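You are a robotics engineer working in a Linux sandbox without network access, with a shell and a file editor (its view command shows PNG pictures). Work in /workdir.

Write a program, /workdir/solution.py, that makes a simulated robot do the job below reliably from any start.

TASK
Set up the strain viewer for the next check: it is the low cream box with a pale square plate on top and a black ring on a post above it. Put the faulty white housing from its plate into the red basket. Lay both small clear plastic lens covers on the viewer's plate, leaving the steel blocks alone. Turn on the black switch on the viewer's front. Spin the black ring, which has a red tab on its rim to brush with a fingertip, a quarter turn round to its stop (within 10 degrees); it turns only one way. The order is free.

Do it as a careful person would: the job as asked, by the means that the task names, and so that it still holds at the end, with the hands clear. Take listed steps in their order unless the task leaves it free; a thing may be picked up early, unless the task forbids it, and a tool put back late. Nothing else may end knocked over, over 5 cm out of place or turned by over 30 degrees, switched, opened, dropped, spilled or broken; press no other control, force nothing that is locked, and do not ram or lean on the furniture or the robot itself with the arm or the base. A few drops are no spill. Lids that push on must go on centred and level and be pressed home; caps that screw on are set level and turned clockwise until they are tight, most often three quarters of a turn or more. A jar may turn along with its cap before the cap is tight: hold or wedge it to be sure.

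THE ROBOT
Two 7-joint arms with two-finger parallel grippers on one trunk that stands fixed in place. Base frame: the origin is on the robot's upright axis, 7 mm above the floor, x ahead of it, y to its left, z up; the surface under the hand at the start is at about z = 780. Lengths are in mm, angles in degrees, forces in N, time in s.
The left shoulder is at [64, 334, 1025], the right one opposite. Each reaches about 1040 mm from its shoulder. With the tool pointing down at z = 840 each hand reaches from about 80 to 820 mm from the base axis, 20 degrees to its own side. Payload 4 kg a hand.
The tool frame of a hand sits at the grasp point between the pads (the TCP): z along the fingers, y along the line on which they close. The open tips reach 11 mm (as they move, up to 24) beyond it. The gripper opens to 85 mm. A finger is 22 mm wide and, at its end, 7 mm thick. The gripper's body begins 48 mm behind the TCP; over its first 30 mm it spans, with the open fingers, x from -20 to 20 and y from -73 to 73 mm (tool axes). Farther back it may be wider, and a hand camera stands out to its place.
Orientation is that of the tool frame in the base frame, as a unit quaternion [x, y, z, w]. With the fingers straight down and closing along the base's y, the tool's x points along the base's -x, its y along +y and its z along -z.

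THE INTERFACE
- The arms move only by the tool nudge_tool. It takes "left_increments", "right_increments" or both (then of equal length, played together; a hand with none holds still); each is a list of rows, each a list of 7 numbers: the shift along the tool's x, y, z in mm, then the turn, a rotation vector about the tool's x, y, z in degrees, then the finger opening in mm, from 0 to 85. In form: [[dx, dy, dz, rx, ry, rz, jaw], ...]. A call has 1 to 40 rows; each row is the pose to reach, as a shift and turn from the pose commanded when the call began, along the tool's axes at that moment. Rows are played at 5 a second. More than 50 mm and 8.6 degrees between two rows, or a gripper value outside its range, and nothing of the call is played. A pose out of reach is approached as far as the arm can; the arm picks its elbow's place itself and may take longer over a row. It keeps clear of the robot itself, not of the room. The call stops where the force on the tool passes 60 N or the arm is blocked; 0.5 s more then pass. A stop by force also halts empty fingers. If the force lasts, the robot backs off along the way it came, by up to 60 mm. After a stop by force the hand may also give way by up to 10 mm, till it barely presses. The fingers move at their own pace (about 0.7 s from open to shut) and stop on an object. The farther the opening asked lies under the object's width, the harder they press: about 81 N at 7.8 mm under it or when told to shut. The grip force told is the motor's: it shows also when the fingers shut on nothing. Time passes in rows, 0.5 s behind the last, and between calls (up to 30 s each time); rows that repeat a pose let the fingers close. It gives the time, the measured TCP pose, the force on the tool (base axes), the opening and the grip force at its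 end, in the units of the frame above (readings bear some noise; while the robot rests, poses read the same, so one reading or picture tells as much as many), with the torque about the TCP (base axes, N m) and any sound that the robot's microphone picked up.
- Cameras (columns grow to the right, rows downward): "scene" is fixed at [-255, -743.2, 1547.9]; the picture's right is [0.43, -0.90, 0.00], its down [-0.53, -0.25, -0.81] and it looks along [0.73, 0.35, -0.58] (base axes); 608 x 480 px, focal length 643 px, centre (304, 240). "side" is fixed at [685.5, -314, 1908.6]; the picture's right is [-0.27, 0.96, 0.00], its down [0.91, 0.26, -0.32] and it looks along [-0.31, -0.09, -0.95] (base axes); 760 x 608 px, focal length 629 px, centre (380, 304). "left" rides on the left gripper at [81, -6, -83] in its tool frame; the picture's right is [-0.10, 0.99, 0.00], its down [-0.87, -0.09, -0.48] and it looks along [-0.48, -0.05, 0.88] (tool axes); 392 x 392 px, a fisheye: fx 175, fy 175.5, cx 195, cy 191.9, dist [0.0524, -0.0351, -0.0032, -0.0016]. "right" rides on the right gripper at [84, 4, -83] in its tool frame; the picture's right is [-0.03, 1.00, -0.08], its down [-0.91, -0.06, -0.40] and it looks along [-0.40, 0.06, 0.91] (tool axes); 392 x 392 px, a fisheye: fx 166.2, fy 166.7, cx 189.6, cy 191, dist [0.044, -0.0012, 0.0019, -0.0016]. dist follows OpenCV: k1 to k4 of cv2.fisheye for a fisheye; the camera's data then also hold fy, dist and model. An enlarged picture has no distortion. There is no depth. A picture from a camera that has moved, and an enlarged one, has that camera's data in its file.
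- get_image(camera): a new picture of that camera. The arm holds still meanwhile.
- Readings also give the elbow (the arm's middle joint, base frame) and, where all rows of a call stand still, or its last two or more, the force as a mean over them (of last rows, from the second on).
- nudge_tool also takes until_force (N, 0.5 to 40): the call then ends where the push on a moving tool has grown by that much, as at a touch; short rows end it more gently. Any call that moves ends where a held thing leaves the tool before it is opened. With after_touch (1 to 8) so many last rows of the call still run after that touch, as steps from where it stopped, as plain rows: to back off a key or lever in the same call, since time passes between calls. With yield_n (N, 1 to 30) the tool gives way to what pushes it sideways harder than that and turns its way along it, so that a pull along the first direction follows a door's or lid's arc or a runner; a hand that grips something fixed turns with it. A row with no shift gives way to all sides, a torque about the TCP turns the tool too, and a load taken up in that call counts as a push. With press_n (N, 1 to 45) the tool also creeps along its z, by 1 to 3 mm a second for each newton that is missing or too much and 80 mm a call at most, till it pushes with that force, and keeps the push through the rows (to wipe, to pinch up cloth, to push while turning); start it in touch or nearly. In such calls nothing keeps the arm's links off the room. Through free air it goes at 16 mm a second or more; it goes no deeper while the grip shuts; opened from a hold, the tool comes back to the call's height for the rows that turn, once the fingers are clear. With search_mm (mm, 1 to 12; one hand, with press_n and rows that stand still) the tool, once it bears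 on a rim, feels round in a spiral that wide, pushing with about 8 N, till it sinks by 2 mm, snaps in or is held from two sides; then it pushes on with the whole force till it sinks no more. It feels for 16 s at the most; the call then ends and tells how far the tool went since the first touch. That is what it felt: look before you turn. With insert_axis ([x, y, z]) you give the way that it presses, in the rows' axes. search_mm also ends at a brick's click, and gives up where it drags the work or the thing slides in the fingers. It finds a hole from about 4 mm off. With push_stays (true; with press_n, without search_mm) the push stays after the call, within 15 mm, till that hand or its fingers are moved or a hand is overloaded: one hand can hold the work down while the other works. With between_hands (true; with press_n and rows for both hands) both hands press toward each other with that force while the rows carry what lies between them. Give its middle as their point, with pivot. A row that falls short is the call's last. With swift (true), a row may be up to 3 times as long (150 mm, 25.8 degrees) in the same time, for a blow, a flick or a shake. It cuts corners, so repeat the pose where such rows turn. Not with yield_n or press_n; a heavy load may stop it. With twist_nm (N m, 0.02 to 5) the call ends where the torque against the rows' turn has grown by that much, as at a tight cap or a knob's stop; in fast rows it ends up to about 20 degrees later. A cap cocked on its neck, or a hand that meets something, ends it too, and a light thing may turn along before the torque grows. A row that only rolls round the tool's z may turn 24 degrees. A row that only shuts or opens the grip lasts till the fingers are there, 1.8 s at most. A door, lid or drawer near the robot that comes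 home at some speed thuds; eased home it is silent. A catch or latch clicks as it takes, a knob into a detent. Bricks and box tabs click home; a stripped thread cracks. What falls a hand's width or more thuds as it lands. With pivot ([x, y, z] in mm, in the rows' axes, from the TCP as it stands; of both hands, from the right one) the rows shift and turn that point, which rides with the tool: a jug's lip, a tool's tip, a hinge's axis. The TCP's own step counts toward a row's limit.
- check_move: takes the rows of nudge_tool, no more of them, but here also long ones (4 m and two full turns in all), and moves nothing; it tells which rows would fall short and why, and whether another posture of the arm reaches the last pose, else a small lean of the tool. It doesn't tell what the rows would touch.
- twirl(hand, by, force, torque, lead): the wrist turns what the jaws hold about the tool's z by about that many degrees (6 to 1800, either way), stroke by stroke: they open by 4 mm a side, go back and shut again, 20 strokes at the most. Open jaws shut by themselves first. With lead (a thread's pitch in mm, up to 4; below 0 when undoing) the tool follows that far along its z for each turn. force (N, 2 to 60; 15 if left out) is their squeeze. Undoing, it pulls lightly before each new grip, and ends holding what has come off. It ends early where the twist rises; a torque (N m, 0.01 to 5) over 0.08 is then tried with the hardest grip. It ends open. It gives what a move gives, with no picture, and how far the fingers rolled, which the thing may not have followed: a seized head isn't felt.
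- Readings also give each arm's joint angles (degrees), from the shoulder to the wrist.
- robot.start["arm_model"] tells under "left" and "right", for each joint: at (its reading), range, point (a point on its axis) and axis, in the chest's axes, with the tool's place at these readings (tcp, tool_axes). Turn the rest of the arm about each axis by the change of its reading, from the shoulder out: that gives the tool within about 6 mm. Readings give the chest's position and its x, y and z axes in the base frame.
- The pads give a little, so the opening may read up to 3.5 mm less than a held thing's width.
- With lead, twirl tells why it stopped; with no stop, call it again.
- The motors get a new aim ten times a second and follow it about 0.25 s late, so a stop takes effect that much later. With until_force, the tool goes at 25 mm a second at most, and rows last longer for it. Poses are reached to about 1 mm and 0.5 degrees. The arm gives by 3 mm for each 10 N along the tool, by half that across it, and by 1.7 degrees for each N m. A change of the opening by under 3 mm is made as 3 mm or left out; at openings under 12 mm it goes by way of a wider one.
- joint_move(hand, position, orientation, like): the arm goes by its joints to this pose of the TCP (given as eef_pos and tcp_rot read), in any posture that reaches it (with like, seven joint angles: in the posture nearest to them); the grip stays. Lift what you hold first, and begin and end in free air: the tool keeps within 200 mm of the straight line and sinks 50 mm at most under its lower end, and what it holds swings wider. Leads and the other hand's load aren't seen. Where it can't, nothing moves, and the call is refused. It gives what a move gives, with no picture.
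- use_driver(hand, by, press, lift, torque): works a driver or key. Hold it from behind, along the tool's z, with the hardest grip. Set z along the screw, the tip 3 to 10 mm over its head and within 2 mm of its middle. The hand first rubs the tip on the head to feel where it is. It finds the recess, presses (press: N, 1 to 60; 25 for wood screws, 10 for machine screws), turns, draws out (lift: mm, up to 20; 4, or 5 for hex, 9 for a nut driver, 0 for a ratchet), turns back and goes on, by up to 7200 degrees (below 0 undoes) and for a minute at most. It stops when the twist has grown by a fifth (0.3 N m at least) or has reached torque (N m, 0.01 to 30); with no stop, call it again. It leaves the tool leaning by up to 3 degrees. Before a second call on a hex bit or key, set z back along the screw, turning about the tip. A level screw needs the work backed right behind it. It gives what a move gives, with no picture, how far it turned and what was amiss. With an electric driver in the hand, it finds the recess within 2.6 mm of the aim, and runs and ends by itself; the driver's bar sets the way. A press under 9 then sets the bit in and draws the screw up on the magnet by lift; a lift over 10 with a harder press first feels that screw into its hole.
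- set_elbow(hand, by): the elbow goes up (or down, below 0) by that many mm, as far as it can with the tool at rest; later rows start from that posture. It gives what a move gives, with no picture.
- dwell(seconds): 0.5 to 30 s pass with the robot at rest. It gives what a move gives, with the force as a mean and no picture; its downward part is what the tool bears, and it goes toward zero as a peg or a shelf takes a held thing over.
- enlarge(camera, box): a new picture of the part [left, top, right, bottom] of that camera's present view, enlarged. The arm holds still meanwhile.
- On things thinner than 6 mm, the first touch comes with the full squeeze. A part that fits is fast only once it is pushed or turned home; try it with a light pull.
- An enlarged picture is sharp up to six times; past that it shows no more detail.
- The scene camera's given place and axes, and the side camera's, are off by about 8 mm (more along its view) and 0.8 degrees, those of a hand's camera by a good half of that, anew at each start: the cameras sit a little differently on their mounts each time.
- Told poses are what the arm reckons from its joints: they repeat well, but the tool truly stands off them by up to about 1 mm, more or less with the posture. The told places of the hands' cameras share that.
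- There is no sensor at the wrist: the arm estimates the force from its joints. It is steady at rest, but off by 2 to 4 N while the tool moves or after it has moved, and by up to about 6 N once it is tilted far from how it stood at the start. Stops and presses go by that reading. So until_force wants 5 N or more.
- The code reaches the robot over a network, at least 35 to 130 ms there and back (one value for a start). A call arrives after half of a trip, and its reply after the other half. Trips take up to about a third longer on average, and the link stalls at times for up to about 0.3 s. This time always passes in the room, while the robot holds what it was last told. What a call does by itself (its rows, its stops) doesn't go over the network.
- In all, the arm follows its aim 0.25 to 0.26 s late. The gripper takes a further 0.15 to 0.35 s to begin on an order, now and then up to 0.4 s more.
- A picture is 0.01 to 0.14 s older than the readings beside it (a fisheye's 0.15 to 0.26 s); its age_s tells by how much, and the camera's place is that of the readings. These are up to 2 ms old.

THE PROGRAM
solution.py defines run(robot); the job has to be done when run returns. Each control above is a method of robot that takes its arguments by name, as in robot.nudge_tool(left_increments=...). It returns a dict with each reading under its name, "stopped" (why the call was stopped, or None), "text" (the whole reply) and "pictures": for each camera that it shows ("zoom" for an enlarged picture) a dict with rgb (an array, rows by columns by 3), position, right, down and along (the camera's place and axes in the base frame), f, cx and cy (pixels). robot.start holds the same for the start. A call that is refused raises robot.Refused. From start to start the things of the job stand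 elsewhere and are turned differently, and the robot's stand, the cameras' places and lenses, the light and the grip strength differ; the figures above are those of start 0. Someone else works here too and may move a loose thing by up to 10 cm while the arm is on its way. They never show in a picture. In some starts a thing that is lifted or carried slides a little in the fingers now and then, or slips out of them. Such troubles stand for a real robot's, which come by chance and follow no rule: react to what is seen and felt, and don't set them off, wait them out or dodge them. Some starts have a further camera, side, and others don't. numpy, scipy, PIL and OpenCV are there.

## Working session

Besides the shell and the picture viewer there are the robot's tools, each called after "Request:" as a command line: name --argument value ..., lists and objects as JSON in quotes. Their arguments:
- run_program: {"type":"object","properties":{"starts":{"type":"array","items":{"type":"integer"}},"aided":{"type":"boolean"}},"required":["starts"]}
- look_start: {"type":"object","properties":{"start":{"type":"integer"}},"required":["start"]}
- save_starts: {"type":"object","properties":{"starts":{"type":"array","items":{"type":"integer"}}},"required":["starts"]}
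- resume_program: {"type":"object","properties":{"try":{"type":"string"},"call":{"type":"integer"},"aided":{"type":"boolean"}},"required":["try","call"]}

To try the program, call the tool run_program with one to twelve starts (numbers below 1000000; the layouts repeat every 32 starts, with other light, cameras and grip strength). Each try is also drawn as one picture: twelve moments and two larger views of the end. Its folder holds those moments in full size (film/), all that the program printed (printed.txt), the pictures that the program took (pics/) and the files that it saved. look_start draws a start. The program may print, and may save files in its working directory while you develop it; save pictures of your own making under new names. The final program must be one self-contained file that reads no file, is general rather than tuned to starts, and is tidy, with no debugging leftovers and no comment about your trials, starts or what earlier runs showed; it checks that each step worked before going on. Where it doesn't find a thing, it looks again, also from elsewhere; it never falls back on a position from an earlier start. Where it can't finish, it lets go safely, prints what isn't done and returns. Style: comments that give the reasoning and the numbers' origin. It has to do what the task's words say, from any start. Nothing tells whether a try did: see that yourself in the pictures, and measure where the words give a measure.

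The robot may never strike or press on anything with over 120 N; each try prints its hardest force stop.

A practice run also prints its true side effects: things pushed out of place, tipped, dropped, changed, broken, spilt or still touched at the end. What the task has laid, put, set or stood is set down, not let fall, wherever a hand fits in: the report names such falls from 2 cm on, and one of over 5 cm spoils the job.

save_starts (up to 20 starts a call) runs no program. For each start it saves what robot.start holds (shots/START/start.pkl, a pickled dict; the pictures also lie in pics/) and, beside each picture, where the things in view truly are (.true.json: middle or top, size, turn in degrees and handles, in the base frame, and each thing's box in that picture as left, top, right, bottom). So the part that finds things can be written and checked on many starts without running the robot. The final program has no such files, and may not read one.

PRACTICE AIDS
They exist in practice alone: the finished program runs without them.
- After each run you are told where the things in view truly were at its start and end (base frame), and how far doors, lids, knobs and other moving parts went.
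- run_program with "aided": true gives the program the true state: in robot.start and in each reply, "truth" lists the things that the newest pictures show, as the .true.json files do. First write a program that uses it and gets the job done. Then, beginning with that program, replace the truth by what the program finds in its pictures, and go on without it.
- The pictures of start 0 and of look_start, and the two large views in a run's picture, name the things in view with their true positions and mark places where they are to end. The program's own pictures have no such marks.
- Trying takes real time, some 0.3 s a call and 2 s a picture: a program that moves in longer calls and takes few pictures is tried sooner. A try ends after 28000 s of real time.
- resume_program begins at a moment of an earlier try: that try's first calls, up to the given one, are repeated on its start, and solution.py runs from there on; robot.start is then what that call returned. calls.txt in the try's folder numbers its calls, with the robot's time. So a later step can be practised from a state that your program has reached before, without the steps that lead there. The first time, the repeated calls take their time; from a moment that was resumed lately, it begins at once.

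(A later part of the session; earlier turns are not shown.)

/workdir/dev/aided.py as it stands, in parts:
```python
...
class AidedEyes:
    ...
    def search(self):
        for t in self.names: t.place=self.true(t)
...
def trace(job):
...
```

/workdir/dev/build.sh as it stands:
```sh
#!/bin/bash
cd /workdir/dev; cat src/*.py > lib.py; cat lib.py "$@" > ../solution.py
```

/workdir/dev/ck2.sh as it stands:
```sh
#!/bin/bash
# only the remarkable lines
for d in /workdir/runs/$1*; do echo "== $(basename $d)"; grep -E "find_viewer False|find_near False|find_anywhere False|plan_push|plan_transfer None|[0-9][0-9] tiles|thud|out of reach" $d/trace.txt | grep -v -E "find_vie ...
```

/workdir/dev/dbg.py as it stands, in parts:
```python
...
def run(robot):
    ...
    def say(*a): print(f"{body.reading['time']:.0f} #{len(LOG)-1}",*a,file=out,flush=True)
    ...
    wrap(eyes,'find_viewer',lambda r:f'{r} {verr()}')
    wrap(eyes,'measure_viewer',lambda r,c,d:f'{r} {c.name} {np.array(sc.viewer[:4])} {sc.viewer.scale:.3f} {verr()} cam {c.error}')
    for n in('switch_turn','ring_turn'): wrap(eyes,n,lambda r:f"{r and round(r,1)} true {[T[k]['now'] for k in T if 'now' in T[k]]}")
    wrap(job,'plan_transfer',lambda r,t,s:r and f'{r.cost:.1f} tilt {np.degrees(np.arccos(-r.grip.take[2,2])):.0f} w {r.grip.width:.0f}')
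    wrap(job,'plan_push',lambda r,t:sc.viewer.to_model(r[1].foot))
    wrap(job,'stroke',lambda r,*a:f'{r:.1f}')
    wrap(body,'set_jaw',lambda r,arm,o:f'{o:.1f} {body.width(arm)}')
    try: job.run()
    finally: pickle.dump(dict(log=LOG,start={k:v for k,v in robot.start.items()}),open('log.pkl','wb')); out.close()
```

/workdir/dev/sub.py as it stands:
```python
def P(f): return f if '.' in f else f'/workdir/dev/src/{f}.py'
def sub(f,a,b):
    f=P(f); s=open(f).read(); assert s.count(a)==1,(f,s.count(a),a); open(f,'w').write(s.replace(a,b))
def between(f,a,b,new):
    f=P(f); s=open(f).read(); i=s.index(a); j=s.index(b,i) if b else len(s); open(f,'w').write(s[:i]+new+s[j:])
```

Request:
run_program --starts '[340,341,342,343,344,345,346,347,348,349,350,351]'

```text
start 340: the program ran to its end; ended at 346 s after 178 calls; force stops 0; side effects: none; picture: runs/035_start340/film.png
truly, at the start (base frame, mm): faulty housing middle [428.0, -527.0, 958.0], turned 112.0 degrees; reject basket middle [475.0, -282.0, 884.0], turned -13.0 degrees; sample lens cover middle [394.0, -748.0, 861.0], turned 127.0 degrees; strain viewer stage top [492.0, -555.0, 947.0], turned -92.0 degrees; dull lens cover middle [657.0, -312.0, 861.0], turned 139.0 degrees; strain viewer switch middle [376.0, -550.0, 906.0], turned to 0.0 degrees (shut 0.0, open 90.0); strain viewer filter ring middle [485.0, -554.0, 1145.0], turned to 0.0 degrees (shut 0.0, open 90.0); colour record sheet middle [392.0, 511.0, 853.0], its own corners [[315.0, 615.0, 853.0], [325.0, 399.0, 853.0], [469.0, 406.0, 853.0], [459.0, 622.0, 853.0]], 100% lying open; thickness gauge plunger middle [498.0, 12.0, 1113.0], slid to -0.0 (shut 0.0, open 46.0)
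truly, at the end (base frame, mm): faulty housing middle [525.0, -294.0, 866.0], turned 168.0 degrees; reject basket middle [475.0, -282.0, 884.0], turned -13.0 degrees; sample lens cover middle [462.0, -585.0, 956.0], turned 133.0 degrees; strain viewer stage top [492.0, -555.0, 947.0], turned -92.0 degrees; dull lens cover middle [524.0, -529.0, 956.0], turned 83.0 degrees; strain viewer switch middle [376.0, -550.0, 906.0], turned to 90.0 degrees (shut 0.0, open 90.0); strain viewer filter ring middle [487.0, -557.0, 1145.0], turned to 90.0 degrees (shut 0.0, open 90.0); colour record sheet middle [392.0, 511.0, 853.0], its own corners [[315.0, 615.0, 853.0], [325.0, 399.0, 853.0], [469.0, 406.0, 853.0], [459.0, 622.0, 853.0]], 100% lying open; thickness gauge plunger middle [498.0, 12.0, 1113.0], slid to -0.0 (shut 0.0, open 46.0)
truly, parts that move: strain viewer switch turns from 0 (shut) to 90 (open) degrees: 0 at the start, 0 to 90 on the way, 90 at the end; strain viewer filter ring turns from 0 (shut) to 90 (open) degrees: 0 at the start, 0 to 90 on the way, 90 at the end; thickness gauge plunger slides from 0 (shut) to 46 (open) mm: -0 at the start, -0 to -0 on the way, -0 at the end; test bench third drawer slides from 0 (shut) to 355 (open) mm: 0 at the start, 0 to 0 on the way, 0 at the end
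The strain viewer is set up.

start 341: the program ran to its end; ended at 421 s after 267 calls; force stops 0; side effects: none; picture: runs/035_start341/film.png
truly, at the start (base frame, mm): faulty housing middle [555.0, -493.0, 981.0], turned -136.0 degrees; reject basket middle [425.0, -245.0, 904.0], turned -10.0 degrees; sample lens cover middle [298.0, -772.0, 880.0], turned 54.0 degrees; strain viewer stage top [527.0, -515.0, 970.0], turned -88.0 degrees; dull lens cover middle [819.0, -511.0, 880.0], turned -50.0 degrees; strain viewer switch middle [406.0, -519.0, 927.0], turned to 0.0 degrees (shut 0.0, open 90.0); strain viewer filter ring middle [519.0, -515.0, 1175.0], turned to 0.0 degrees (shut 0.0, open 90.0); thickness gauge plunger middle [493.0, 72.0, 1142.0], slid to -0.0 (shut 0.0, open 48.0); colour record sheet middle [347.0, 581.0, 872.0], its own corners [[260.0, 684.0, 872.0], [286.0, 461.0, 872.0], [434.0, 478.0, 872.0], [409.0, 701.0, 872.0]], 100% lying open
truly, at the end (base frame, mm): faulty housing middle [428.0, -242.0, 885.0], turned -120.0 degrees; reject basket middle [425.0, -245.0, 904.0], turned -10.0 degrees; sample lens cover middle [496.0, -548.0, 978.0], turned 62.0 degrees; strain viewer stage top [527.0, -515.0, 970.0], turned -88.0 degrees; dull lens cover middle [556.0, -483.0, 978.0], turned -88.0 degrees; strain viewer switch middle [406.0, -519.0, 927.0], turned to 90.0 degrees (shut 0.0, open 90.0); strain viewer filter ring middle [521.0, -518.0, 1175.0], turned to 90.0 degrees (shut 0.0, open 90.0); thickness gauge plunger middle [493.0, 72.0, 1142.0], slid to -0.0 (shut 0.0, open 48.0); colour record sheet middle [347.0, 581.0, 872.0], its own corners [[260.0, 684.0, 872.0], [286.0, 461.0, 872.0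], [434.0, 478.0, 872.0], [409.0, 701.0, 872.0]], 100% lying open
truly, parts that move: strain viewer switch turns from 0 (shut) to 90 (open) degrees: 0 at the start, 0 to 90 on the way, 90 at the end; strain viewer filter ring turns from 0 (shut) to 90 (open) degrees: 0 at the start, 0 to 90 on the way, 90 at the end; thickness gauge plunger slides from 0 (shut) to 48 (open) mm: -0 at the start, -0 to -0 on the way, -0 at the end; test bench third drawer slides from 0 (shut) to 368 (open) mm: 0 at the start, 0 to 0 on the way, 0 at the end
The strain viewer is set up.

start 342: the program ran to its end; ended at 570 s after 410 calls; force stops 0; side effects: none; picture: runs/035_start342/film.png
truly, at the start (base frame, mm): faulty housing middle [514.0, -565.0, 990.0], turned 77.0 degrees; reject basket middle [436.0, -256.0, 915.0], turned 176.0 degrees; sample lens cover middle [278.0, -855.0, 890.0], turned 15.0 degrees; strain viewer stage top [437.0, -596.0, 981.0], turned -92.0 degrees; dull lens cover middle [343.0, -415.0, 890.0], turned -56.0 degrees; strain viewer switch middle [315.0, -592.0, 938.0], turned to 0.0 degrees (shut 0.0, open 90.0); strain viewer filter ring middle [429.0, -595.0, 1188.0], turned to 0.0 degrees (shut 0.0, open 90.0); colour record sheet middle [316.0, 517.0, 882.0], its own corners [[233.0, 626.0, 882.0], [247.0, 400.0, 882.0], [398.0, 409.0, 882.0], [384.0, 635.0, 882.0]], 100% lying open; thickness gauge plunger middle [434.0, -3.0, 1154.0], slid to -0.0 (shut 0.0, open 48.0); test bench third drawer middle [346.0, -583.0, 745.0], slid to 0.0 (shut 0.0, open 371.0)
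truly, at the end (base frame, mm): faulty housing middle [436.0, -254.0, 896.0], turned -94.0 degrees; reject basket middle [436.0, -256.0, 915.0], turned 176.0 degrees; sample lens cover middle [407.0, -563.0, 989.0], turned 59.0 degrees; strain viewer stage top [437.0, -596.0, 981.0], turned -92.0 degrees; dull lens cover middle [405.0, -626.0, 989.0], turned -152.0 degrees; strain viewer switch middle [315.0, -592.0, 938.0], turned to 90.0 degrees (shut 0.0, open 90.0); strain viewer filter ring middle [432.0, -598.0, 1188.0], turned to 90.0 degrees (shut 0.0, open 90.0); colour record sheet middle [316.0, 517.0, 882.0], its own corners [[233.0, 626.0, 882.0], [247.0, 400.0, 882.0], [398.0, 409.0, 882.0], [384.0, 635.0, 882.0]], 100% lying open; thickness gauge plunger middle [434.0, -3.0, 1154.0], slid to -0.0 (shut 0.0, open 48.0)
truly, parts that move: strain viewer switch turns from 0 (shut) to 90 (open) degrees: 0 at the start, 0 to 90 on the way, 90 at the end; strain viewer filter ring turns from 0 (shut) to 90 (open) degrees: 0 at the start, 0 to 90 on the way, 90 at the end; thickness gauge plunger slides from 0 (shut) to 48 (open) mm: -0 at the start, -0 to -0 on the way, -0 at the end; test bench third drawer slides from 0 (shut) to 371 (open) mm: 0 at the start, 0 to 0 on the way, 0 at the end
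Trying again: the fingers missed the lens cover.
The strain viewer is set up.

start 343: the program ran to its end; ended at 344 s after 188 calls; force stops 0; side effects: none; picture: runs/035_start343/film.png
truly, at the start (base frame, mm): faulty housing middle [570.0, -383.0, 892.0], turned 124.0 degrees; reject basket middle [355.0, -155.0, 824.0], turned 123.0 degrees; sample lens cover middle [595.0, -671.0, 802.0], turned 6.0 degrees; strain viewer stage top [527.0, -454.0, 883.0], turned -83.0 degrees; dull lens cover middle [810.0, -206.0, 802.0], turned 86.0 degrees; strain viewer switch middle [420.0, -468.0, 845.0], turned to 0.0 degrees (shut 0.0, open 90.0); strain viewer filter ring middle [520.0, -455.0, 1067.0], turned to 0.0 degrees (shut 0.0, open 90.0); thickness gauge plunger middle [447.0, 67.0, 1037.0], slid to -0.0 (shut 0.0, open 43.0); light booth light selector middle [423.0, 383.0, 1226.0], turned to 0.0 degrees (shut 0.0, open 120.0)
truly, at the end (base frame, mm): faulty housing middle [355.0, -156.0, 807.0], turned 33.0 degrees; reject basket middle [355.0, -155.0, 824.0], turned 123.0 degrees; sample lens cover middle [503.0, -485.0, 891.0], turned 52.0 degrees; strain viewer stage top [527.0, -454.0, 883.0], turned -83.0 degrees; dull lens cover middle [552.0, -423.0, 891.0], turned -8.0 degrees; strain viewer switch middle [420.0, -468.0, 845.0], turned to 90.0 degrees (shut 0.0, open 90.0); strain viewer filter ring middle [523.0, -457.0, 1067.0], turned to 90.0 degrees (shut 0.0, open 90.0); light booth light selector middle [423.0, 383.0, 1226.0], turned to 0.0 degrees (shut 0.0, open 120.0); colour record sheet middle [274.0, 510.0, 795.0], its own corners [[188.0, 594.0, 795.0], [230.0, 397.0, 795.0], [361.0, 425.0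, 795.0], [319.0, 622.0, 795.0]], 100% lying open
truly, parts that move: strain viewer switch turns from 0 (shut) to 90 (open) degrees: 0 at the start, 0 to 90 on the way, 90 at the end; strain viewer filter ring turns from 0 (shut) to 90 (open) degrees: 0 at the start, 0 to 90 on the way, 90 at the end; thickness gauge plunger slides from 0 (shut) to 43 (open) mm: -0 at the start, -0 to -0 on the way, -0 at the end; light booth light selector turns from 0 (shut) to 120 (open) degrees: 0 at the start, 0 to 0 on the way, 0 at the end; test bench third drawer slides from 0 (shut) to 330 (open) mm: 0 at the start, 0 to 0 on the way, 0 at the end
The strain viewer is set up.

start 344: the program ran to its end; ended at 338 s after 195 calls; force stops 0; side effects: none; picture: runs/035_start344/film.png
truly, at the start (base frame, mm): faulty housing middle [554.0, -531.0, 882.0], turned -105.0 degrees; reject basket middle [501.0, -221.0, 814.0], turned 113.0 degrees; sample lens cover middle [443.0, -596.0, 792.0], turned -104.0 degrees; strain viewer stage top [574.0, -462.0, 872.0], turned -83.0 degrees; dull lens cover middle [796.0, -280.0, 792.0], turned -56.0 degrees; strain viewer switch middle [467.0, -475.0, 834.0], turned to 0.0 degrees (shut 0.0, open 90.0); strain viewer filter ring middle [567.0, -463.0, 1055.0], turned to 0.0 degrees (shut 0.0, open 90.0); thickness gauge plunger middle [496.0, 57.0, 1026.0], slid to -0.0 (shut 0.0, open 43.0)
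truly, at the end (base frame, mm): faulty housing middle [498.0, -208.0, 797.0], turned -10.0 degrees; reject basket middle [501.0, -221.0, 814.0], turned 113.0 degrees; sample lens cover middle [549.0, -493.0, 880.0], turned -128.0 degrees; strain viewer stage top [574.0, -462.0, 872.0], turned -83.0 degrees; dull lens cover middle [599.0, -431.0, 880.0], turned -98.0 degrees; strain viewer switch middle [467.0, -475.0, 834.0], turned to 90.0 degrees (shut 0.0, open 90.0); strain viewer filter ring middle [569.0, -465.0, 1055.0], turned to 90.0 degrees (shut 0.0, open 90.0); colour record sheet middle [325.0, 497.0, 785.0], its own corners [[239.0, 582.0, 785.0], [280.0, 386.0, 785.0], [411.0, 413.0, 785.0], [370.0, 609.0, 785.0]], 100% lying open
truly, parts that move: strain viewer switch turns from 0 (shut) to 90 (open) degrees: 0 at the start, 0 to 90 on the way, 90 at the end; strain viewer filter ring turns from 0 (shut) to 90 (open) degrees: 0 at the start, 0 to 90 on the way, 90 at the end; thickness gauge plunger slides from 0 (shut) to 43 (open) mm: -0 at the start, -0 to -0 on the way, -0 at the end; light booth light selector turns from 0 (shut) to 120 (open) degrees: 0 at the start, 0 to 0 on the way, 0 at the end; test bench third drawer slides from 0 (shut) to 328 (open) mm: 0 at the start, 0 to 0 on the way, 0 at the end
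The strain viewer is set up.

start 345: the program ran to its end; ended at 343 s after 205 calls; force stops 0; side effects: none; picture: runs/035_start345/film.png
truly, at the start (base frame, mm): faulty housing middle [550.0, -565.0, 884.0], turned 20.0 degrees; reject basket middle [398.0, -294.0, 815.0], turned 103.0 degrees; sample lens cover middle [362.0, -707.0, 794.0], turned -117.0 degrees; strain viewer stage top [497.0, -564.0, 874.0], turned -94.0 degrees; dull lens cover middle [772.0, -448.0, 794.0], turned 17.0 degrees; strain viewer switch middle [388.0, -556.0, 836.0], turned to 0.0 degrees (shut 0.0, open 90.0); strain viewer filter ring middle [489.0, -563.0, 1058.0], turned to 0.0 degrees (shut 0.0, open 90.0); thickness gauge plunger middle [517.0, -36.0, 1028.0], slid to -0.0 (shut 0.0, open 43.0); light booth light selector middle [554.0, 278.0, 1217.0], turned to -0.0 degrees (shut 0.0, open 120.0)
truly, at the end (base frame, mm): faulty housing middle [376.0, -303.0, 798.0], turned -166.0 degrees; reject basket middle [398.0, -294.0, 815.0], turned 103.0 degrees; sample lens cover middle [465.0, -592.0, 882.0], turned -108.0 degrees; strain viewer stage top [497.0, -564.0, 874.0], turned -94.0 degrees; dull lens cover middle [526.0, -538.0, 882.0], turned -19.0 degrees; strain viewer switch middle [388.0, -556.0, 836.0], turned to 90.0 degrees (shut 0.0, open 90.0); strain viewer filter ring middle [492.0, -566.0, 1058.0], turned to 90.0 degrees (shut 0.0, open 90.0); light booth light selector middle [554.0, 278.0, 1217.0], turned to -0.0 degrees (shut 0.0, open 120.0); colour record sheet middle [432.0, 431.0, 786.0], its own corners [[363.0, 531.0, 786.0], [367.0, 329.0, 786.0], [501.0, 332.0, 786.0], [498.0, 533.0, 786.0]], 100%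 lying open
truly, parts that move: strain viewer switch turns from 0 (shut) to 90 (open) degrees: 0 at the start, 0 to 90 on the way, 90 at the end; strain viewer filter ring turns from 0 (shut) to 90 (open) degrees: 0 at the start, 0 to 90 on the way, 90 at the end; thickness gauge plunger slides from 0 (shut) to 43 (open) mm: -0 at the start, -0 to -0 on the way, -0 at the end; light booth light selector turns from 0 (shut) to 120 (open) degrees: -0 at the start, -0 to -0 on the way, -0 at the end; test bench third drawer slides from 0 (shut) to 330 (open) mm: 0 at the start, 0 to 0 on the way, 0 at the end
The strain viewer is set up.

start 346: the program ran to its end; ended at 370 s after 223 calls; force stops 0; side effects: none; picture: runs/035_start346/film.png
truly, at the start (base frame, mm): faulty housing middle [509.0, -554.0, 887.0], turned -57.0 degrees; reject basket middle [374.0, -255.0, 818.0], turned -76.0 degrees; sample lens cover middle [360.0, -810.0, 797.0], turned -35.0 degrees; strain viewer stage top [458.0, -555.0, 877.0], turned -90.0 degrees; dull lens cover middle [692.0, -496.0, 797.0], turned 91.0 degrees; strain viewer switch middle [350.0, -556.0, 839.0], turned to 0.0 degrees (shut 0.0, open 90.0); strain viewer filter ring middle [451.0, -555.0, 1062.0], turned to 0.0 degrees (shut 0.0, open 90.0); thickness gauge plunger middle [439.0, -26.0, 1032.0], slid to -0.0 (shut 0.0, open 43.0)
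truly, at the end (base frame, mm): faulty housing middle [355.0, -260.0, 801.0], turned -176.0 degrees; reject basket middle [374.0, -255.0, 818.0], turned -76.0 degrees; sample lens cover middle [431.0, -583.0, 885.0], turned 31.0 degrees; strain viewer stage top [458.0, -555.0, 877.0], turned -90.0 degrees; dull lens cover middle [487.0, -528.0, 885.0], turned 61.0 degrees; strain viewer switch middle [350.0, -556.0, 839.0], turned to 90.0 degrees (shut 0.0, open 90.0); strain viewer filter ring middle [454.0, -557.0, 1062.0], turned to 90.0 degrees (shut 0.0, open 90.0); light booth light selector middle [451.0, 291.0, 1222.0], turned to -0.0 degrees (shut 0.0, open 120.0)
truly, parts that move: strain viewer switch turns from 0 (shut) to 90 (open) degrees: 0 at the start, 0 to 90 on the way, 90 at the end; strain viewer filter ring turns from 0 (shut) to 90 (open) degrees: 0 at the start, 0 to 90 on the way, 90 at the end; thickness gauge plunger slides from 0 (shut) to 43 (open) mm: -0 at the start, -0 to -0 on the way, -0 at the end; test bench third drawer slides from 0 (shut) to 331 (open) mm: 0 at the start, 0 to 0 on the way, 0 at the end; light booth light selector turns from 0 (shut) to 120 (open) degrees: -0 at the start, -0 to -0 on the way, -0 at the end
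The strain viewer is set up.

start 347: the program ran to its end; ended at 472 s after 293 calls; force stops 0; side effects: none; picture: runs/035_start347/film.png
truly, at the start (base frame, mm): faulty housing middle [693.0, 480.0, 972.0], turned -96.0 degrees; reject basket middle [809.0, 658.0, 897.0], turned 78.0 degrees; sample lens cover middle [509.0, 358.0, 874.0], turned -18.0 degrees; strain viewer stage top [663.0, 418.0, 962.0], turned -139.0 degrees; dull lens cover middle [927.0, 199.0, 874.0], turned -39.0 degrees; strain viewer switch middle [585.0, 507.0, 920.0], turned to 0.0 degrees (shut 0.0, open 90.0); strain viewer filter ring middle [658.0, 424.0, 1163.0], turned to 0.0 degrees (shut 0.0, open 90.0)
truly, at the end (base frame, mm): faulty housing middle [807.0, 657.0, 879.0], turned -12.0 degrees; reject basket middle [809.0, 658.0, 897.0], turned 78.0 degrees; sample lens cover middle [666.0, 460.0, 970.0], turned -33.0 degrees; strain viewer stage top [663.0, 418.0, 962.0], turned -139.0 degrees; dull lens cover middle [661.0, 375.0, 970.0], turned 11.0 degrees; strain viewer switch middle [585.0, 507.0, 920.0], turned to 90.0 degrees (shut 0.0, open 90.0); strain viewer filter ring middle [658.0, 420.0, 1163.0], turned to 90.0 degrees (shut 0.0, open 90.0)
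truly, parts that move: strain viewer switch turns from 0 (shut) to 90 (open) degrees: 0 at the start, 0 to 90 on the way, 90 at the end; strain viewer filter ring turns from 0 (shut) to 90 (open) degrees: 0 at the start, 0 to 90 on the way, 90 at the end; test bench third drawer slides from 0 (shut) to 361 (open) mm: 0 at the start, 0 to 0 on the way, 0 at the end; thickness gauge plunger slides from 0 (shut) to 47 (open) mm: -0 at the start, -0 to -0 on the way, -0 at the end
The strain viewer is set up.

start 348: the program ran to its end; ended at 347 s after 186 calls; force stops 0; side effects: none; picture: runs/035_start348/film.png
truly, at the start (base frame, mm): faulty housing middle [393.0, -620.0, 985.0], turned -121.0 degrees; reject basket middle [311.0, -302.0, 910.0], turned 69.0 degrees; sample lens cover middle [349.0, -861.0, 886.0], turned 142.0 degrees; strain viewer stage top [441.0, -598.0, 975.0], turned -96.0 degrees; dull lens cover middle [657.0, -483.0, 886.0], turned -174.0 degrees; strain viewer switch middle [322.0, -586.0, 933.0], turned to 0.0 degrees (shut 0.0, open 90.0); strain viewer filter ring middle [433.0, -597.0, 1178.0], turned to 0.0 degrees (shut 0.0, open 90.0); colour record sheet middle [408.0, 502.0, 878.0], its own corners [[336.0, 615.0, 878.0], [332.0, 392.0, 878.0], [480.0, 390.0, 878.0], [484.0, 612.0, 878.0]], 100% lying open; thickness gauge plunger middle [484.0, -17.0, 1145.0], slid to -0.0 (shut 0.0, open 48.0); duster middle [711.0, -236.0, 878.0], its own corners [[808.0, -151.0, 878.0], [631.0, -139.0, 878.0], [617.0, -316.0, 878.0], [794.0, -328.0, 878.0]], 100% lying open
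truly, at the end (base frame, mm): faulty housing middle [330.0, -309.0, 891.0], turned -20.0 degrees; reject basket middle [311.0, -302.0, 910.0], turned 69.0 degrees; sample lens cover middle [407.0, -625.0, 983.0], turned -171.0 degrees; strain viewer stage top [441.0, -598.0, 975.0], turned -96.0 degrees; dull lens cover middle [474.0, -573.0, 983.0], turned 158.0 degrees; strain viewer switch middle [322.0, -586.0, 933.0], turned to 90.0 degrees (shut 0.0, open 90.0); strain viewer filter ring middle [435.0, -600.0, 1178.0], turned to 90.0 degrees (shut 0.0, open 90.0); light booth light selector middle [536.0, 329.0, 1354.0], turned to 0.0 degrees (shut 0.0, open 120.0); colour record sheet middle [408.0, 502.0, 878.0], its own corners [[336.0, 615.0, 878.0], [332.0, 392.0, 878.0], [480.0, 390.0, 878.0], [484.0, 612.0, 878.0]], 100% lying open; thickness gauge plunger middle [484.0, -17.0, 1145.0], slid to -0.0 (shut 0.0, open 48.0)
truly, parts that move: strain viewer switch turns from 0 (shut) to 90 (open) degrees: 0 at the start, 0 to 90 on the way, 90 at the end; strain viewer filter ring turns from 0 (shut) to 90 (open) degrees: 0 at the start, 0 to 90 on the way, 90 at the end; thickness gauge plunger slides from 0 (shut) to 48 (open) mm: -0 at the start, -0 to -0 on the way, -0 at the end; test bench third drawer slides from 0 (shut) to 365 (open) mm: 0 at the start, 0 to 0 on the way, 0 at the end; light booth light selector turns from 0 (shut) to 120 (open) degrees: 0 at the start, 0 to 0 on the way, 0 at the end
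The strain viewer is set up.

start 349: the program ran to its end; ended at 369 s after 190 calls; force stops 0; side effects: none; picture: runs/035_start349/film.png
truly, at the start (base frame, mm): faulty housing middle [438.0, -633.0, 990.0], turned -25.0 degrees; reject basket middle [400.0, -300.0, 914.0], turned 92.0 degrees; sample lens cover middle [293.0, -780.0, 890.0], turned -142.0 degrees; strain viewer stage top [471.0, -605.0, 980.0], turned -94.0 degrees; dull lens cover middle [677.0, -374.0, 890.0], turned 64.0 degrees; strain viewer switch middle [351.0, -595.0, 937.0], turned to 0.0 degrees (shut 0.0, open 90.0); strain viewer filter ring middle [463.0, -604.0, 1184.0], turned to 0.0 degrees (shut 0.0, open 90.0); light booth light selector middle [540.0, 329.0, 1360.0], turned to 0.0 degrees (shut 0.0, open 120.0); colour record sheet middle [406.0, 499.0, 882.0], its own corners [[330.0, 610.0, 882.0], [333.0, 386.0, 882.0], [481.0, 388.0, 882.0], [479.0, 611.0, 882.0]], 100% lying open; thickness gauge plunger middle [497.0, -20.0, 1150.0], slid to -0.0 (shut 0.0, open 48.0); test bench third drawer middle [382.0, -587.0, 747.0], slid to 0.0 (shut 0.0, open 366.0)
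truly, at the end (base frame, mm): faulty housing middle [421.0, -245.0, 896.0], turned 62.0 degrees; reject basket middle [400.0, -300.0, 914.0], turned 92.0 degrees; sample lens cover middle [438.0, -633.0, 988.0], turned -139.0 degrees; strain viewer stage top [471.0, -605.0, 980.0], turned -94.0 degrees; dull lens cover middle [504.0, -576.0, 988.0], turned 11.0 degrees; strain viewer switch middle [351.0, -595.0, 937.0], turned to 90.0 degrees (shut 0.0, open 90.0); strain viewer filter ring middle [465.0, -607.0, 1184.0], turned to 90.0 degrees (shut 0.0, open 90.0); light booth light selector middle [540.0, 329.0, 1360.0], turned to 0.0 degrees (shut 0.0, open 120.0); colour record sheet middle [406.0, 499.0, 882.0], its own corners [[330.0, 610.0, 882.0], [333.0, 386.0, 882.0], [481.0, 388.0, 882.0], [479.0, 611.0, 882.0]], 100% lying open; thickness gauge plunger middle [497.0, -20.0, 1150.0], slid to -0.0 (shut 0.0, open 48.0)
truly, parts that move: strain viewer switch turns from 0 (shut) to 90 (open) degrees: 0 at the start, 0 to 90 on the way, 90 at the end; strain viewer filter ring turns from 0 (shut) to 90 (open) degrees: 0 at the start, 0 to 90 on the way, 90 at the end; light booth light selector turns from 0 (shut) to 120 (open) degrees: 0 at the start, 0 to 0 on the way, 0 at the end; thickness gauge plunger slides from 0 (shut) to 48 (open) mm: -0 at the start, -0 to -0 on the way, -0 at the end; test bench third drawer slides from 0 (shut) to 366 (open) mm: 0 at the start, 0 to 0 on the way, 0 at the end
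The strain viewer is set up.

start 350: the program ran to its end; ended at 346 s after 196 calls; force stops 0; side effects: none; picture: runs/035_start350/film.png
truly, at the start (base frame, mm): faulty housing middle [453.0, -530.0, 864.0], turned -146.0 degrees; reject basket middle [363.0, -207.0, 796.0], turned -2.0 degrees; sample lens cover middle [447.0, -686.0, 775.0], turned -138.0 degrees; strain viewer stage top [520.0, -525.0, 854.0], turned -87.0 degrees; dull lens cover middle [582.0, -327.0, 775.0], turned -84.0 degrees; strain viewer switch middle [413.0, -531.0, 817.0], turned to 0.0 degrees (shut 0.0, open 90.0); strain viewer filter ring middle [513.0, -525.0, 1035.0], turned to 0.0 degrees (shut 0.0, open 90.0); thickness gauge plunger middle [474.0, -9.0, 1006.0], slid to -0.0 (shut 0.0, open 42.0)
truly, at the end (base frame, mm): faulty housing middle [364.0, -212.0, 780.0], turned -94.0 degrees; reject basket middle [363.0, -207.0, 796.0], turned -2.0 degrees; sample lens cover middle [494.0, -553.0, 862.0], turned -116.0 degrees; strain viewer stage top [520.0, -525.0, 854.0], turned -87.0 degrees; dull lens cover middle [546.0, -496.0, 862.0], turned -102.0 degrees; strain viewer switch middle [413.0, -531.0, 817.0], turned to 90.0 degrees (shut 0.0, open 90.0); strain viewer filter ring middle [515.0, -527.0, 1035.0], turned to 90.0 degrees (shut 0.0, open 90.0); colour chip middle [292.0, 800.0, 774.0], turned -83.0 degrees
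truly, parts that move: strain viewer switch turns from 0 (shut) to 90 (open) degrees: 0 at the start, 0 to 90 on the way, 90 at the end; strain viewer filter ring turns from 0 (shut) to 90 (open) degrees: 0 at the start, 0 to 90 on the way, 90 at the end; thickness gauge plunger slides from 0 (shut) to 42 (open) mm: -0 at the start, -0 to -0 on the way, -0 at the end; light booth light selector turns from 0 (shut) to 120 (open) degrees: 0 at the start, 0 to 0 on the way, 0 at the end; test bench third drawer slides from 0 (shut) to 324 (open) mm: 0 at the start, 0 to 0 on the way, 0 at the end
Trying again: the fingers missed the lens cover.
The strain viewer is set up.

start 351: the program ran to its end; ended at 411 s after 224 calls; force stops 0; side effects: none; picture: runs/035_start351/film.png
truly, at the start (base frame, mm): faulty housing middle [456.0, -585.0, 884.0], turned -152.0 degrees; reject basket middle [288.0, -150.0, 815.0], turned -93.0 degrees; sample lens cover middle [413.0, -750.0, 793.0], turned 142.0 degrees; strain viewer stage top [458.0, -553.0, 874.0], turned -91.0 degrees; dull lens cover middle [644.0, -324.0, 793.0], turned -31.0 degrees; strain viewer switch middle [349.0, -551.0, 836.0], turned to 0.0 degrees (shut 0.0, open 90.0); strain viewer filter ring middle [451.0, -553.0, 1060.0], turned to 0.0 degrees (shut 0.0, open 90.0); thickness gauge plunger middle [454.0, -22.0, 1030.0], slid to -0.0 (shut 0.0, open 43.0); light booth light selector middle [476.0, 297.0, 1220.0], turned to -0.0 degrees (shut 0.0, open 120.0)
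truly, at the end (base frame, mm): faulty housing middle [289.0, -155.0, 798.0], turned 167.0 degrees; reject basket middle [288.0, -150.0, 815.0], turned -93.0 degrees; sample lens cover middle [429.0, -581.0, 882.0], turned 164.0 degrees; strain viewer stage top [458.0, -553.0, 874.0], turned -91.0 degrees; dull lens cover middle [487.0, -526.0, 882.0], turned -91.0 degrees; strain viewer switch middle [349.0, -551.0, 836.0], turned to 90.0 degrees (shut 0.0, open 90.0); strain viewer filter ring middle [453.0, -555.0, 1060.0], turned to 90.0 degrees (shut 0.0, open 90.0); light booth light selector middle [476.0, 297.0, 1220.0], turned to -0.0 degrees (shut 0.0, open 120.0); colour record sheet middle [346.0, 445.0, 786.0], its own corners [[272.0, 542.0, 786.0], [285.0, 339.0, 786.0], [420.0, 348.0, 786.0], [407.0, 550.0, 786.0]], 100% lying open
truly, parts that move: strain viewer switch turns from 0 (shut) to 90 (open) degrees: 0 at the start, 0 to 90 on the way, 90 at the end; strain viewer filter ring turns from 0 (shut) to 90 (open) degrees: 0 at the start, 0 to 90 on the way, 90 at the end; thickness gauge plunger slides from 0 (shut) to 43 (open) mm: -0 at the start, -0 to -0 on the way, -0 at the end; light booth light selector turns from 0 (shut) to 120 (open) degrees: -0 at the start, -0 to -0 on the way, -0 at the end; test bench third drawer slides from 0 (shut) to 333 (open) mm: 0 at the start, 0 to 0 on the way, 0 at the end
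Trying again: the housing isn't seen where it was.
The strain viewer is set up.
```

```bash
cd /workdir/dev && ./ck2.sh 035 5; for s in 350 342; do echo; echo "#### $s"; grep -v -E "measure_viewer|_turn|nudge_tool None" ../runs/035_start$s/trace.txt | cut -c1-140 | sed -n '14,75p'; done
```

```text
== 035_start340
== 035_start341
== 035_start342
41 #25 find_anywhere False  [0.09, 0.09] cpu 3
41 #74 find_anywhere False  38 tiles [0.33, 0.31, 0.25, 0.24] cpu 33
41 #90 find_anywhere False  [0.09, 0.02] cpu 3
102 #94 find_near False bask at [-0.  -0.1 92.1] yaw 2 sh 0 [0.0, 0.0] cpu 0
178 #122 plan_transfer None  cpu 24
== 035_start343
== 035_start344
== 035_start345
34 #48 find_anywhere True lens at [-130.6 -158.6    0.1] yaw 67 sh 0 23 tiles [0.63, 0.62, 0.22, 0.22] cpu 21
== 035_start346
40 #41 find_anywhere True lens at [-103.4 -263.8    0.1] yaw 144 sh 0 26 tiles [0.62, 0.6, 0.46, 0.24] cpu 23
40 #70 find_anywhere True lens at [241.2  63.2   0.1] yaw 90 sh 1 27 tiles [0.64, 0.55, 0.2, 0.19] cpu 26
== 035_start347
38 #78 find_anywhere False  52 tiles [0.35, 0.3, 0.2, 0.19] cpu 44
107 #83 plan_transfer None  cpu 2
279 #102 find_near False lens at [-0.  0. 92.] yaw 49 sh 0 [-0.02, 0.16] cpu 2
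== 035_start348
== 035_start349
== 035_start350
== 035_start351

#### 350
62 #33 set_jaw 60.1 60.5  cpu 0
65 #34 confirm True hous at [-71.5  -1.8  92.3] yaw 211 sh 0 [0.56] cpu 0
70 #34 stroke 1.0  cpu 0
72 #34 set_jaw 40.6 45.1  cpu 0
84 #35 confirm True bask at [-148.1  346.4    0.1] yaw 354 sh 0 [0.66] cpu 0
91 #35   ! nudge_tool stopped in row 26 (right hand): the force on the tool changed by as much as was asked; the F [0.7, 0.4, 1.2] w 45.1 dq
91 #35 stroke 3.3  cpu 0
93 #35 set_jaw 60.1 60.5  cpu 0
98 #35 set_jaw 85.0 85.0  cpu 0
101 #37 find_near True hous at [-145.3  340.3    3.8] yaw 263 sh 0 [0.76] cpu 1
101 #38 confirm True lens at [ -85.6 -165.3    2. ] yaw 38 sh 0 [0.69] cpu 0
115 #41 find_near True lens at [ -87.2 -167.1    0.1] yaw 39 sh 0 [0.49] cpu 1
115 #41 plan_transfer 7.0 tilt 37 w 33  cpu 11
130 #41 set_jaw 48.5 48.3  cpu 0
134 #42 confirm True lens at [ -87.2 -167.    -0.1] yaw 39 sh 0 [0.63] cpu 0
138 #42 stroke 0.2  cpu 0
140 #42 set_jaw 29.0 29.0  cpu 0
143 #42 set_jaw 48.5 48.3  cpu 0
148 #42 set_jaw 85.0 85.0  cpu 0
151 #46 find_near True lens at [-104.8 -223.2    0. ] yaw 38 sh 0 [0.06, 0.49] cpu 1
151 #46 plan_transfer 6.7 tilt 44 w 33  cpu 15
170 #46 set_jaw 48.5 48.3  cpu 0
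172 #47 confirm True lens at [-104.4 -223.2   -0.4] yaw 39 sh 0 [0.49] cpu 0
177 #47 stroke 0.4  cpu 0
179 #47 set_jaw 29.0 31.8  cpu 0
191 #47   ! nudge_tool stopped in row 10 (right hand): the force on the tool changed by as much as was asked; the F [0.7, 1.2, 0.8] w 31.8 d
191 #47 stroke 5.1  cpu 0
193 #47 set_jaw 48.5 49.3  cpu 0
197 #47 set_jaw 85.0 85.0  cpu 0
203 #50 find_near True lens at [-28.5 -28.4  92.2] yaw 60 sh 0 [0.49] cpu 1
203 #51 confirm True lens at [ 77.7 206.3   0.1] yaw 93 sh 0 [0.77] cpu 0
213 #54 find_near True lens at [ 77.6 206.7   0.3] yaw 92 sh 0 [0.67] cpu 1
213 #54 plan_transfer 7.5 tilt 37 w 33  cpu 15
231 #54 set_jaw 48.5 49.3  cpu 0
242 #55 confirm True lens at [ 78.1 206.6  -0.1] yaw 92 sh 0 [0.48] cpu 0
246 #55 stroke 0.4  cpu 0
249 #55 set_jaw 29.0 31.8  cpu 0
262 #55   ! nudge_tool stopped in row 10 (right hand): the force on the tool changed by as much as was asked; the F [-2.0, 0.3, 1.5] w 31.8 
262 #55 stroke 5.4  cpu 0
264 #55 set_jaw 48.5 49.3  cpu 0
268 #55 set_jaw 85.0 85.0  cpu 0
275 #58 find_near True lens at [29.4 29.3 92.3] yaw 75 sh 0 [0.74] cpu 1
275 #60 confirm True bask at [-147.7  346.7   -0.3] yaw 354 sh 0 [0.11, 0.86] cpu 0
275 #61 confirm True hous at [-144.8  341.1    3.7] yaw 264 sh 0 [0.61] cpu 0
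275 #62 confirm True lens at [-28.7 -28.3  92.4] yaw 60 sh 0 [0.63] cpu 0
275 #63 confirm True lens at [29.4 29.4 92.4] yaw 75 sh 0 [0.79] cpu 0
280 #64 set_jaw 0.0 0.0  cpu 0
287 #64 stroke 0.4  cpu 0
306 #65 set_jaw 85.0 85.0  cpu 0
315 #67 set_jaw 50.0 50.4  cpu 0
323 #67 stroke 0.8  cpu 0
336 #67 set_jaw 85.0 85.0  cpu 0

#### 342
111 #111 find_near True bask at [ -9.6 315.6  -0.1] yaw 178 sh 0 [0.98] cpu 0
111 #112 confirm True hous at [70.4 29.6 91. ] yaw 78 sh 1 [0.31] cpu 0
116 #115 find_near True hous at [69.9 30.9 92. ] yaw 78 sh 1 [0.57] cpu 1
116 #115 plan_transfer 10.9 tilt 37 w 52  cpu 3
124 #115 set_jaw 66.7 67.2  cpu 0
130 #116 confirm True hous at [70.1 31.1 91.6] yaw 78 sh 1 [0.68] cpu 0
134 #116 stroke 0.4  cpu 0
136 #116 set_jaw 47.2 52.1  cpu 0
158 #117 confirm True bask at [ -9.1 314.7  -1.4] yaw 178 sh 0 [0.38] cpu 0
164 #117   ! nudge_tool stopped in row 26 (right hand): the force on the tool changed by as much as was asked; the F [-0.4, 0.7, 1.8] w 52.1
164 #117 stroke 4.5  cpu 0
166 #117 set_jaw 66.7 66.8  cpu 0
171 #117 set_jaw 85.0 85.0  cpu 0
173 #118 find_near True hous at [ -8.7 315.6   4. ] yaw 268 sh 1 [0.79] cpu 1
173 #120 confirm True lens at [-92.9 167.1  -2.1] yaw 126 sh 0 [0.2, 0.63] cpu 0
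178 #122 find_near True lens at [-91.8 164.7   0.3] yaw 126 sh 0 [0.81] cpu 1
178 #122 plan_transfer None  cpu 24
178 #122 plan_transfer 7.7 tilt 5 w 38  cpu 4
209 #122 set_jaw 53.3 53.2  cpu 0
221 #123 confirm True lens at [-91.4 165.2  -0.8] yaw 126 sh 0 [0.65] cpu 0
225 #123 stroke 0.4  cpu 0
227 #123 set_jaw 33.8 36.4  cpu 0
239 #123   ! nudge_tool stopped in row 10 (right hand): the force on the tool changed by as much as was asked; the F [-0.9, 0.9, 0.2] w 36.4
239 #123 stroke 4.1  cpu 0
242 #123 set_jaw 53.3 53.5  cpu 0
246 #123 set_jaw 85.0 85.0  cpu 0
249 #125 find_near True lens at [-190.5  184.9    0.3] yaw 62 sh 0 [0.8] cpu 1
249 #125 plan_transfer 7.4 tilt 44 w 38  cpu 6
259 #125 set_jaw 53.3 53.2  cpu 0
270 #126 confirm True lens at [-190.6  184.7    0.1] yaw 62 sh 0 [0.35] cpu 0
275 #126 stroke 0.9  cpu 0
277 #126 set_jaw 33.8 34.3  cpu 0
279 #126 set_jaw 53.3 53.2  cpu 0
284 #126 set_jaw 85.0 85.0  cpu 0
287 #129 find_near True lens at [-210.8  122.2    0.2] yaw 61 sh 0 [0.05, 0.77] cpu 1
287 #129 plan_transfer 6.5 tilt 44 w 38  cpu 7
298 #129 set_jaw 53.3 53.2  cpu 0
301 #130 confirm True lens at [-210.9  122.4   -0.5] yaw 61 sh 0 [0.82] cpu 0
306 #130 stroke 1.0  cpu 0
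308 #130 set_jaw 33.8 36.4  cpu 0
323 #130   ! nudge_tool stopped in row 10 (right hand): the force on the tool changed by as much as was asked; the F [-1.0, 1.5, 1.3] w 36.4
323 #130 stroke 4.5  cpu 0
325 #130 set_jaw 53.3 53.5  cpu 0
329 #130 set_jaw 85.0 85.0  cpu 0
333 #133 find_near True lens at [-29.6 -30.   92. ] yaw 30 sh 0 [0.74] cpu 1
346 #137 find_near False lens at [-0.1  0.  91.9] yaw 2 sh 0 [0.09, 0.07] cpu 1
346 #184 find_anywhere False lens at [-0.1  0.  91.9] yaw 2 sh 0 40 tiles [0.29, 0.23, 0.23, 0.22] cpu 33
389 #187 find_near False lens at [ -0.2 279.9  -0.1] yaw 2 sh 0 [0.06, 0.11] cpu 1
389 #228 find_anywhere False lens at [ -0.2 279.9  -0.1] yaw 2 sh 0 40 tiles [0.23, 0.22, 0.22, 0.22] cpu 32
434 #232 find_near False lens at [  59.7 -189.8   -0. ] yaw 2 sh 0 [0.04, 0.07] cpu 1
434 #237 find_near True lens at [-141.2 -244.7   -0. ] yaw 17 sh 0 [0.57] cpu 1
434 #237 find_anywhere True lens at [-141.2 -244.7   -0. ] yaw 17 sh 0 [0.15, 0.15, 0.0, 0.52, 0.57] cpu 4
445 #239 find_near True lens at [-141.9 -244.1    0.1] yaw 16 sh 0 [0.6] cpu 1
445 #239 plan_transfer 8.2 tilt 44 w 38  cpu 12
460 #239 set_jaw 53.3 53.2  cpu 0
466 #240 confirm True lens at [-141.1 -244.3   -0.6] yaw 17 sh 0 [0.57] cpu 0
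471 #240 stroke 0.5  cpu 0
473 #240 set_jaw 33.8 36.8  cpu 0
488 #240   ! nudge_tool stopped in row 14 (right hand): the force on the tool changed by as much as was asked; the F [0.7, 0.5, 0.7] w 36.4 
488 #240 stroke 4.0  cpu 0
490 #240 set_jaw 53.3 53.5  cpu 0
494 #240 set_jaw 85.0 85.0  cpu 0
```

```bash
cd /workdir && ls runs/035_start350; sed -n 60,64p runs/035_start350/calls.txt | cut -c1-250; python3 - <<'E'
import glob,re,numpy as np
H=[];E=[];D=[]
for f in sorted(glob.glob('/workdir/runs/0[23]*/trace.txt')):
    last=85; cur=None
    for l in open(f):
        p=l.split()
        if len(p)>4 and p[2]=='set_jaw':
            a,w=float(p[3]),float(p[4])
            if prev=='stroke' and a<last and w-a>1.2: H.append((round(w-a,1),f[14:26])); cur=a
            else:
                cur=None
                if 0<a<84: E.append(w-a)
            last=a
        elif cur and '!' in p and 'left the tool' not in l:
            m=re.search(r' w ([\d.]+)',l); D.append((round(float(m[1])-cur,1),f[14:26]))
        if p[2]!='!': prev=p[2]
print(len(H),sorted(H)[:8]); print(len(D),sorted(D)[:10]); E=np.array(E); print(len(E),E.mean(),E.std(),np.sort(E)[-8:])
E
```

```text
calls.txt
film
film.png
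log.pkl
pics
printed.txt
solution.py
trace.txt
60 95.5 s nudge_tool
61 97.6 s nudge_tool
62 100.3 s joint_move
63 101.4 s dwell
64 101.4 s enlarge
383 [(2.4, '033_start316'), (2.5, '024_start157'), (2.5, '030_start221'), (2.6, '024_start150'), (2.6, '024_start150'), (2.6, '029_start230'), (2.6, '029_start230'), (2.6, '030_start223')]
306 [(2.4, '033_start316'), (2.5, '029_start225'), (2.5, '030_start221'), (2.5, '032_start308'), (2.5, '032_start308'), (2.6, '024_start150'), (2.6, '030_start223'), (2.6, '032_start303'), (2.6, '033_start321'), (2.6, '035_start342')]
1051 0.2333967649857282 0.3201714775285834 [0.9 0.9 0.9 0.9 1.  1.  1.  1. ]
```

Request:
run_program --starts '[352,353,354,355,356,357,358,359,360,361,366,367]'

```text
start 352: the simulator could not run this start; take another

start 353: the simulator could not run this start; take another

start 354: the simulator could not run this start; take another

start 355: the simulator could not run this start; take another

start 356: the simulator could not run this start; take another

start 357: the simulator could not run this start; take another

start 358: the simulator could not run this start; take another

start 359: the simulator could not run this start; take another

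start 360: the simulator could not run this start; take another

start 361: the simulator could not run this start; take another

start 366: the simulator could not run this start; take another

start 367: the simulator could not run this start; take another
```

```bash
df -h /workdir /tmp | cat; du -sh /workdir/runs /workdir/shots /workdir/dev; ls -d /workdir/runs/036* 2>/dev/null; ls -la /workdir/runs/036_start352 2>/dev/null; free -m; ps -u $(id -u) -o pid,etime,rss,cmd | cut -c1-120 | head
```

```text
Filesystem      Size  Used Avail Use% Mounted on
/dev/vda        252G   14G   68G  17% /
/dev/vda        252G   14G   68G  17% /
12G	/workdir/runs
361M	/workdir/shots
6.6M	/workdir/dev
/workdir/runs/036_start352
/workdir/runs/036_start353
/workdir/runs/036_start354
/workdir/runs/036_start355
/workdir/runs/036_start356
/workdir/runs/036_start357
/workdir/runs/036_start358
/workdir/runs/036_start359
/workdir/runs/036_start360
/workdir/runs/036_start361
/workdir/runs/036_start366
/workdir/runs/036_start367
total 144
drwxr-xr-x   4 agent agent   4096 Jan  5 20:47 .
drwxr-xr-x 187 agent agent   4096 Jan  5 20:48 ..
drwxr-xr-x   2 agent agent   4096 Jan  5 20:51 .link
drwxr-xr-x   2 agent agent   4096 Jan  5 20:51 pics
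-rw-r--r--   1 agent agent      0 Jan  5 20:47 printed.txt
-rw-r--r--   1 agent agent 123240 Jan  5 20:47 solution.py
-rw-r--r--   1 agent agent   2133 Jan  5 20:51 trace.txt
               total        used        free      shared  buff/cache   available
Mem:            3983         416        3274          13         569        3566
Swap:              0           0           0
  PID     ELAPSED   RSS CMD
  450    23:16:28  3824 bash /dev/fd/3
14870       00:00  3580 bash /dev/fd/3
14871       00:00  3284 bash /dev/fd/3
14880       00:00  3948 ps -u 1000 -o pid,etime,rss,cmd
14881       00:00  3300 cut -c1-120
14882       00:00  3196 head
```

Request:
run_program --starts '[384]'

```text
start 384: the program ran to its end; ended at 330 s after 188 calls; force stops 0; side effects: none; picture: runs/037_start384/film.png
truly, at the start (base frame, mm): faulty housing middle [436.0, -486.0, 878.0], turned 85.0 degrees; reject basket middle [495.0, -230.0, 809.0], turned 141.0 degrees; sample lens cover middle [592.0, -719.0, 788.0], turned -80.0 degrees; strain viewer stage top [497.0, -538.0, 868.0], turned -93.0 degrees; dull lens cover middle [719.0, -381.0, 788.0], turned 10.0 degrees; strain viewer switch middle [389.0, -533.0, 830.0], turned to 0.0 degrees (shut 0.0, open 90.0); strain viewer filter ring middle [490.0, -538.0, 1052.0], turned to 0.0 degrees (shut 0.0, open 90.0); thickness gauge plunger middle [508.0, -11.0, 1022.0], slid to -0.0 (shut 0.0, open 43.0); light booth light selector middle [539.0, 305.0, 1211.0], turned to 0.0 degrees (shut 0.0, open 120.0)
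truly, at the end (base frame, mm): faulty housing middle [495.0, -229.0, 792.0], turned -128.0 degrees; reject basket middle [495.0, -230.0, 809.0], turned 141.0 degrees; sample lens cover middle [467.0, -565.0, 876.0], turned -48.0 degrees; strain viewer stage top [497.0, -538.0, 868.0], turned -93.0 degrees; dull lens cover middle [526.0, -513.0, 876.0], turned -33.0 degrees; strain viewer switch middle [389.0, -533.0, 830.0], turned to 90.0 degrees (shut 0.0, open 90.0); strain viewer filter ring middle [492.0, -540.0, 1052.0], turned to 90.0 degrees (shut 0.0, open 90.0); light booth light selector middle [539.0, 305.0, 1211.0], turned to 0.0 degrees (shut 0.0, open 120.0); colour record sheet middle [415.0, 455.0, 780.0], its own corners [[344.0, 554.0, 780.0], [351.0, 352.0, 780.0], [485.0, 357.0, 780.0], [478.0, 558.0, 780.0]], 100% lying open
truly, parts that move: strain viewer switch turns from 0 (shut) to 90 (open) degrees: 0 at the start, 0 to 90 on the way, 90 at the end; strain viewer filter ring turns from 0 (shut) to 90 (open) degrees: 0 at the start, 0 to 90 on the way, 90 at the end; thickness gauge plunger slides from 0 (shut) to 43 (open) mm: -0 at the start, -0 to -0 on the way, -0 at the end; light booth light selector turns from 0 (shut) to 120 (open) degrees: 0 at the start, 0 to 0 on the way, 0 at the end; test bench third drawer slides from 0 (shut) to 330 (open) mm: 0 at the start, 0 to 0 on the way, 0 at the end
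The strain viewer is set up.
```

```bash
cd /workdir/dev && python3 - <<'E'
from sub import *
sub('dbg.py',"    finally: pickle.dump(","    finally: import resource; say('peak MB',resource.getrusage(0).ru_maxrss//1024); pickle.dump(")
E
./build.sh dbg.py; python3 -m py_compile ../solution.py
```

```text
(no output)
```

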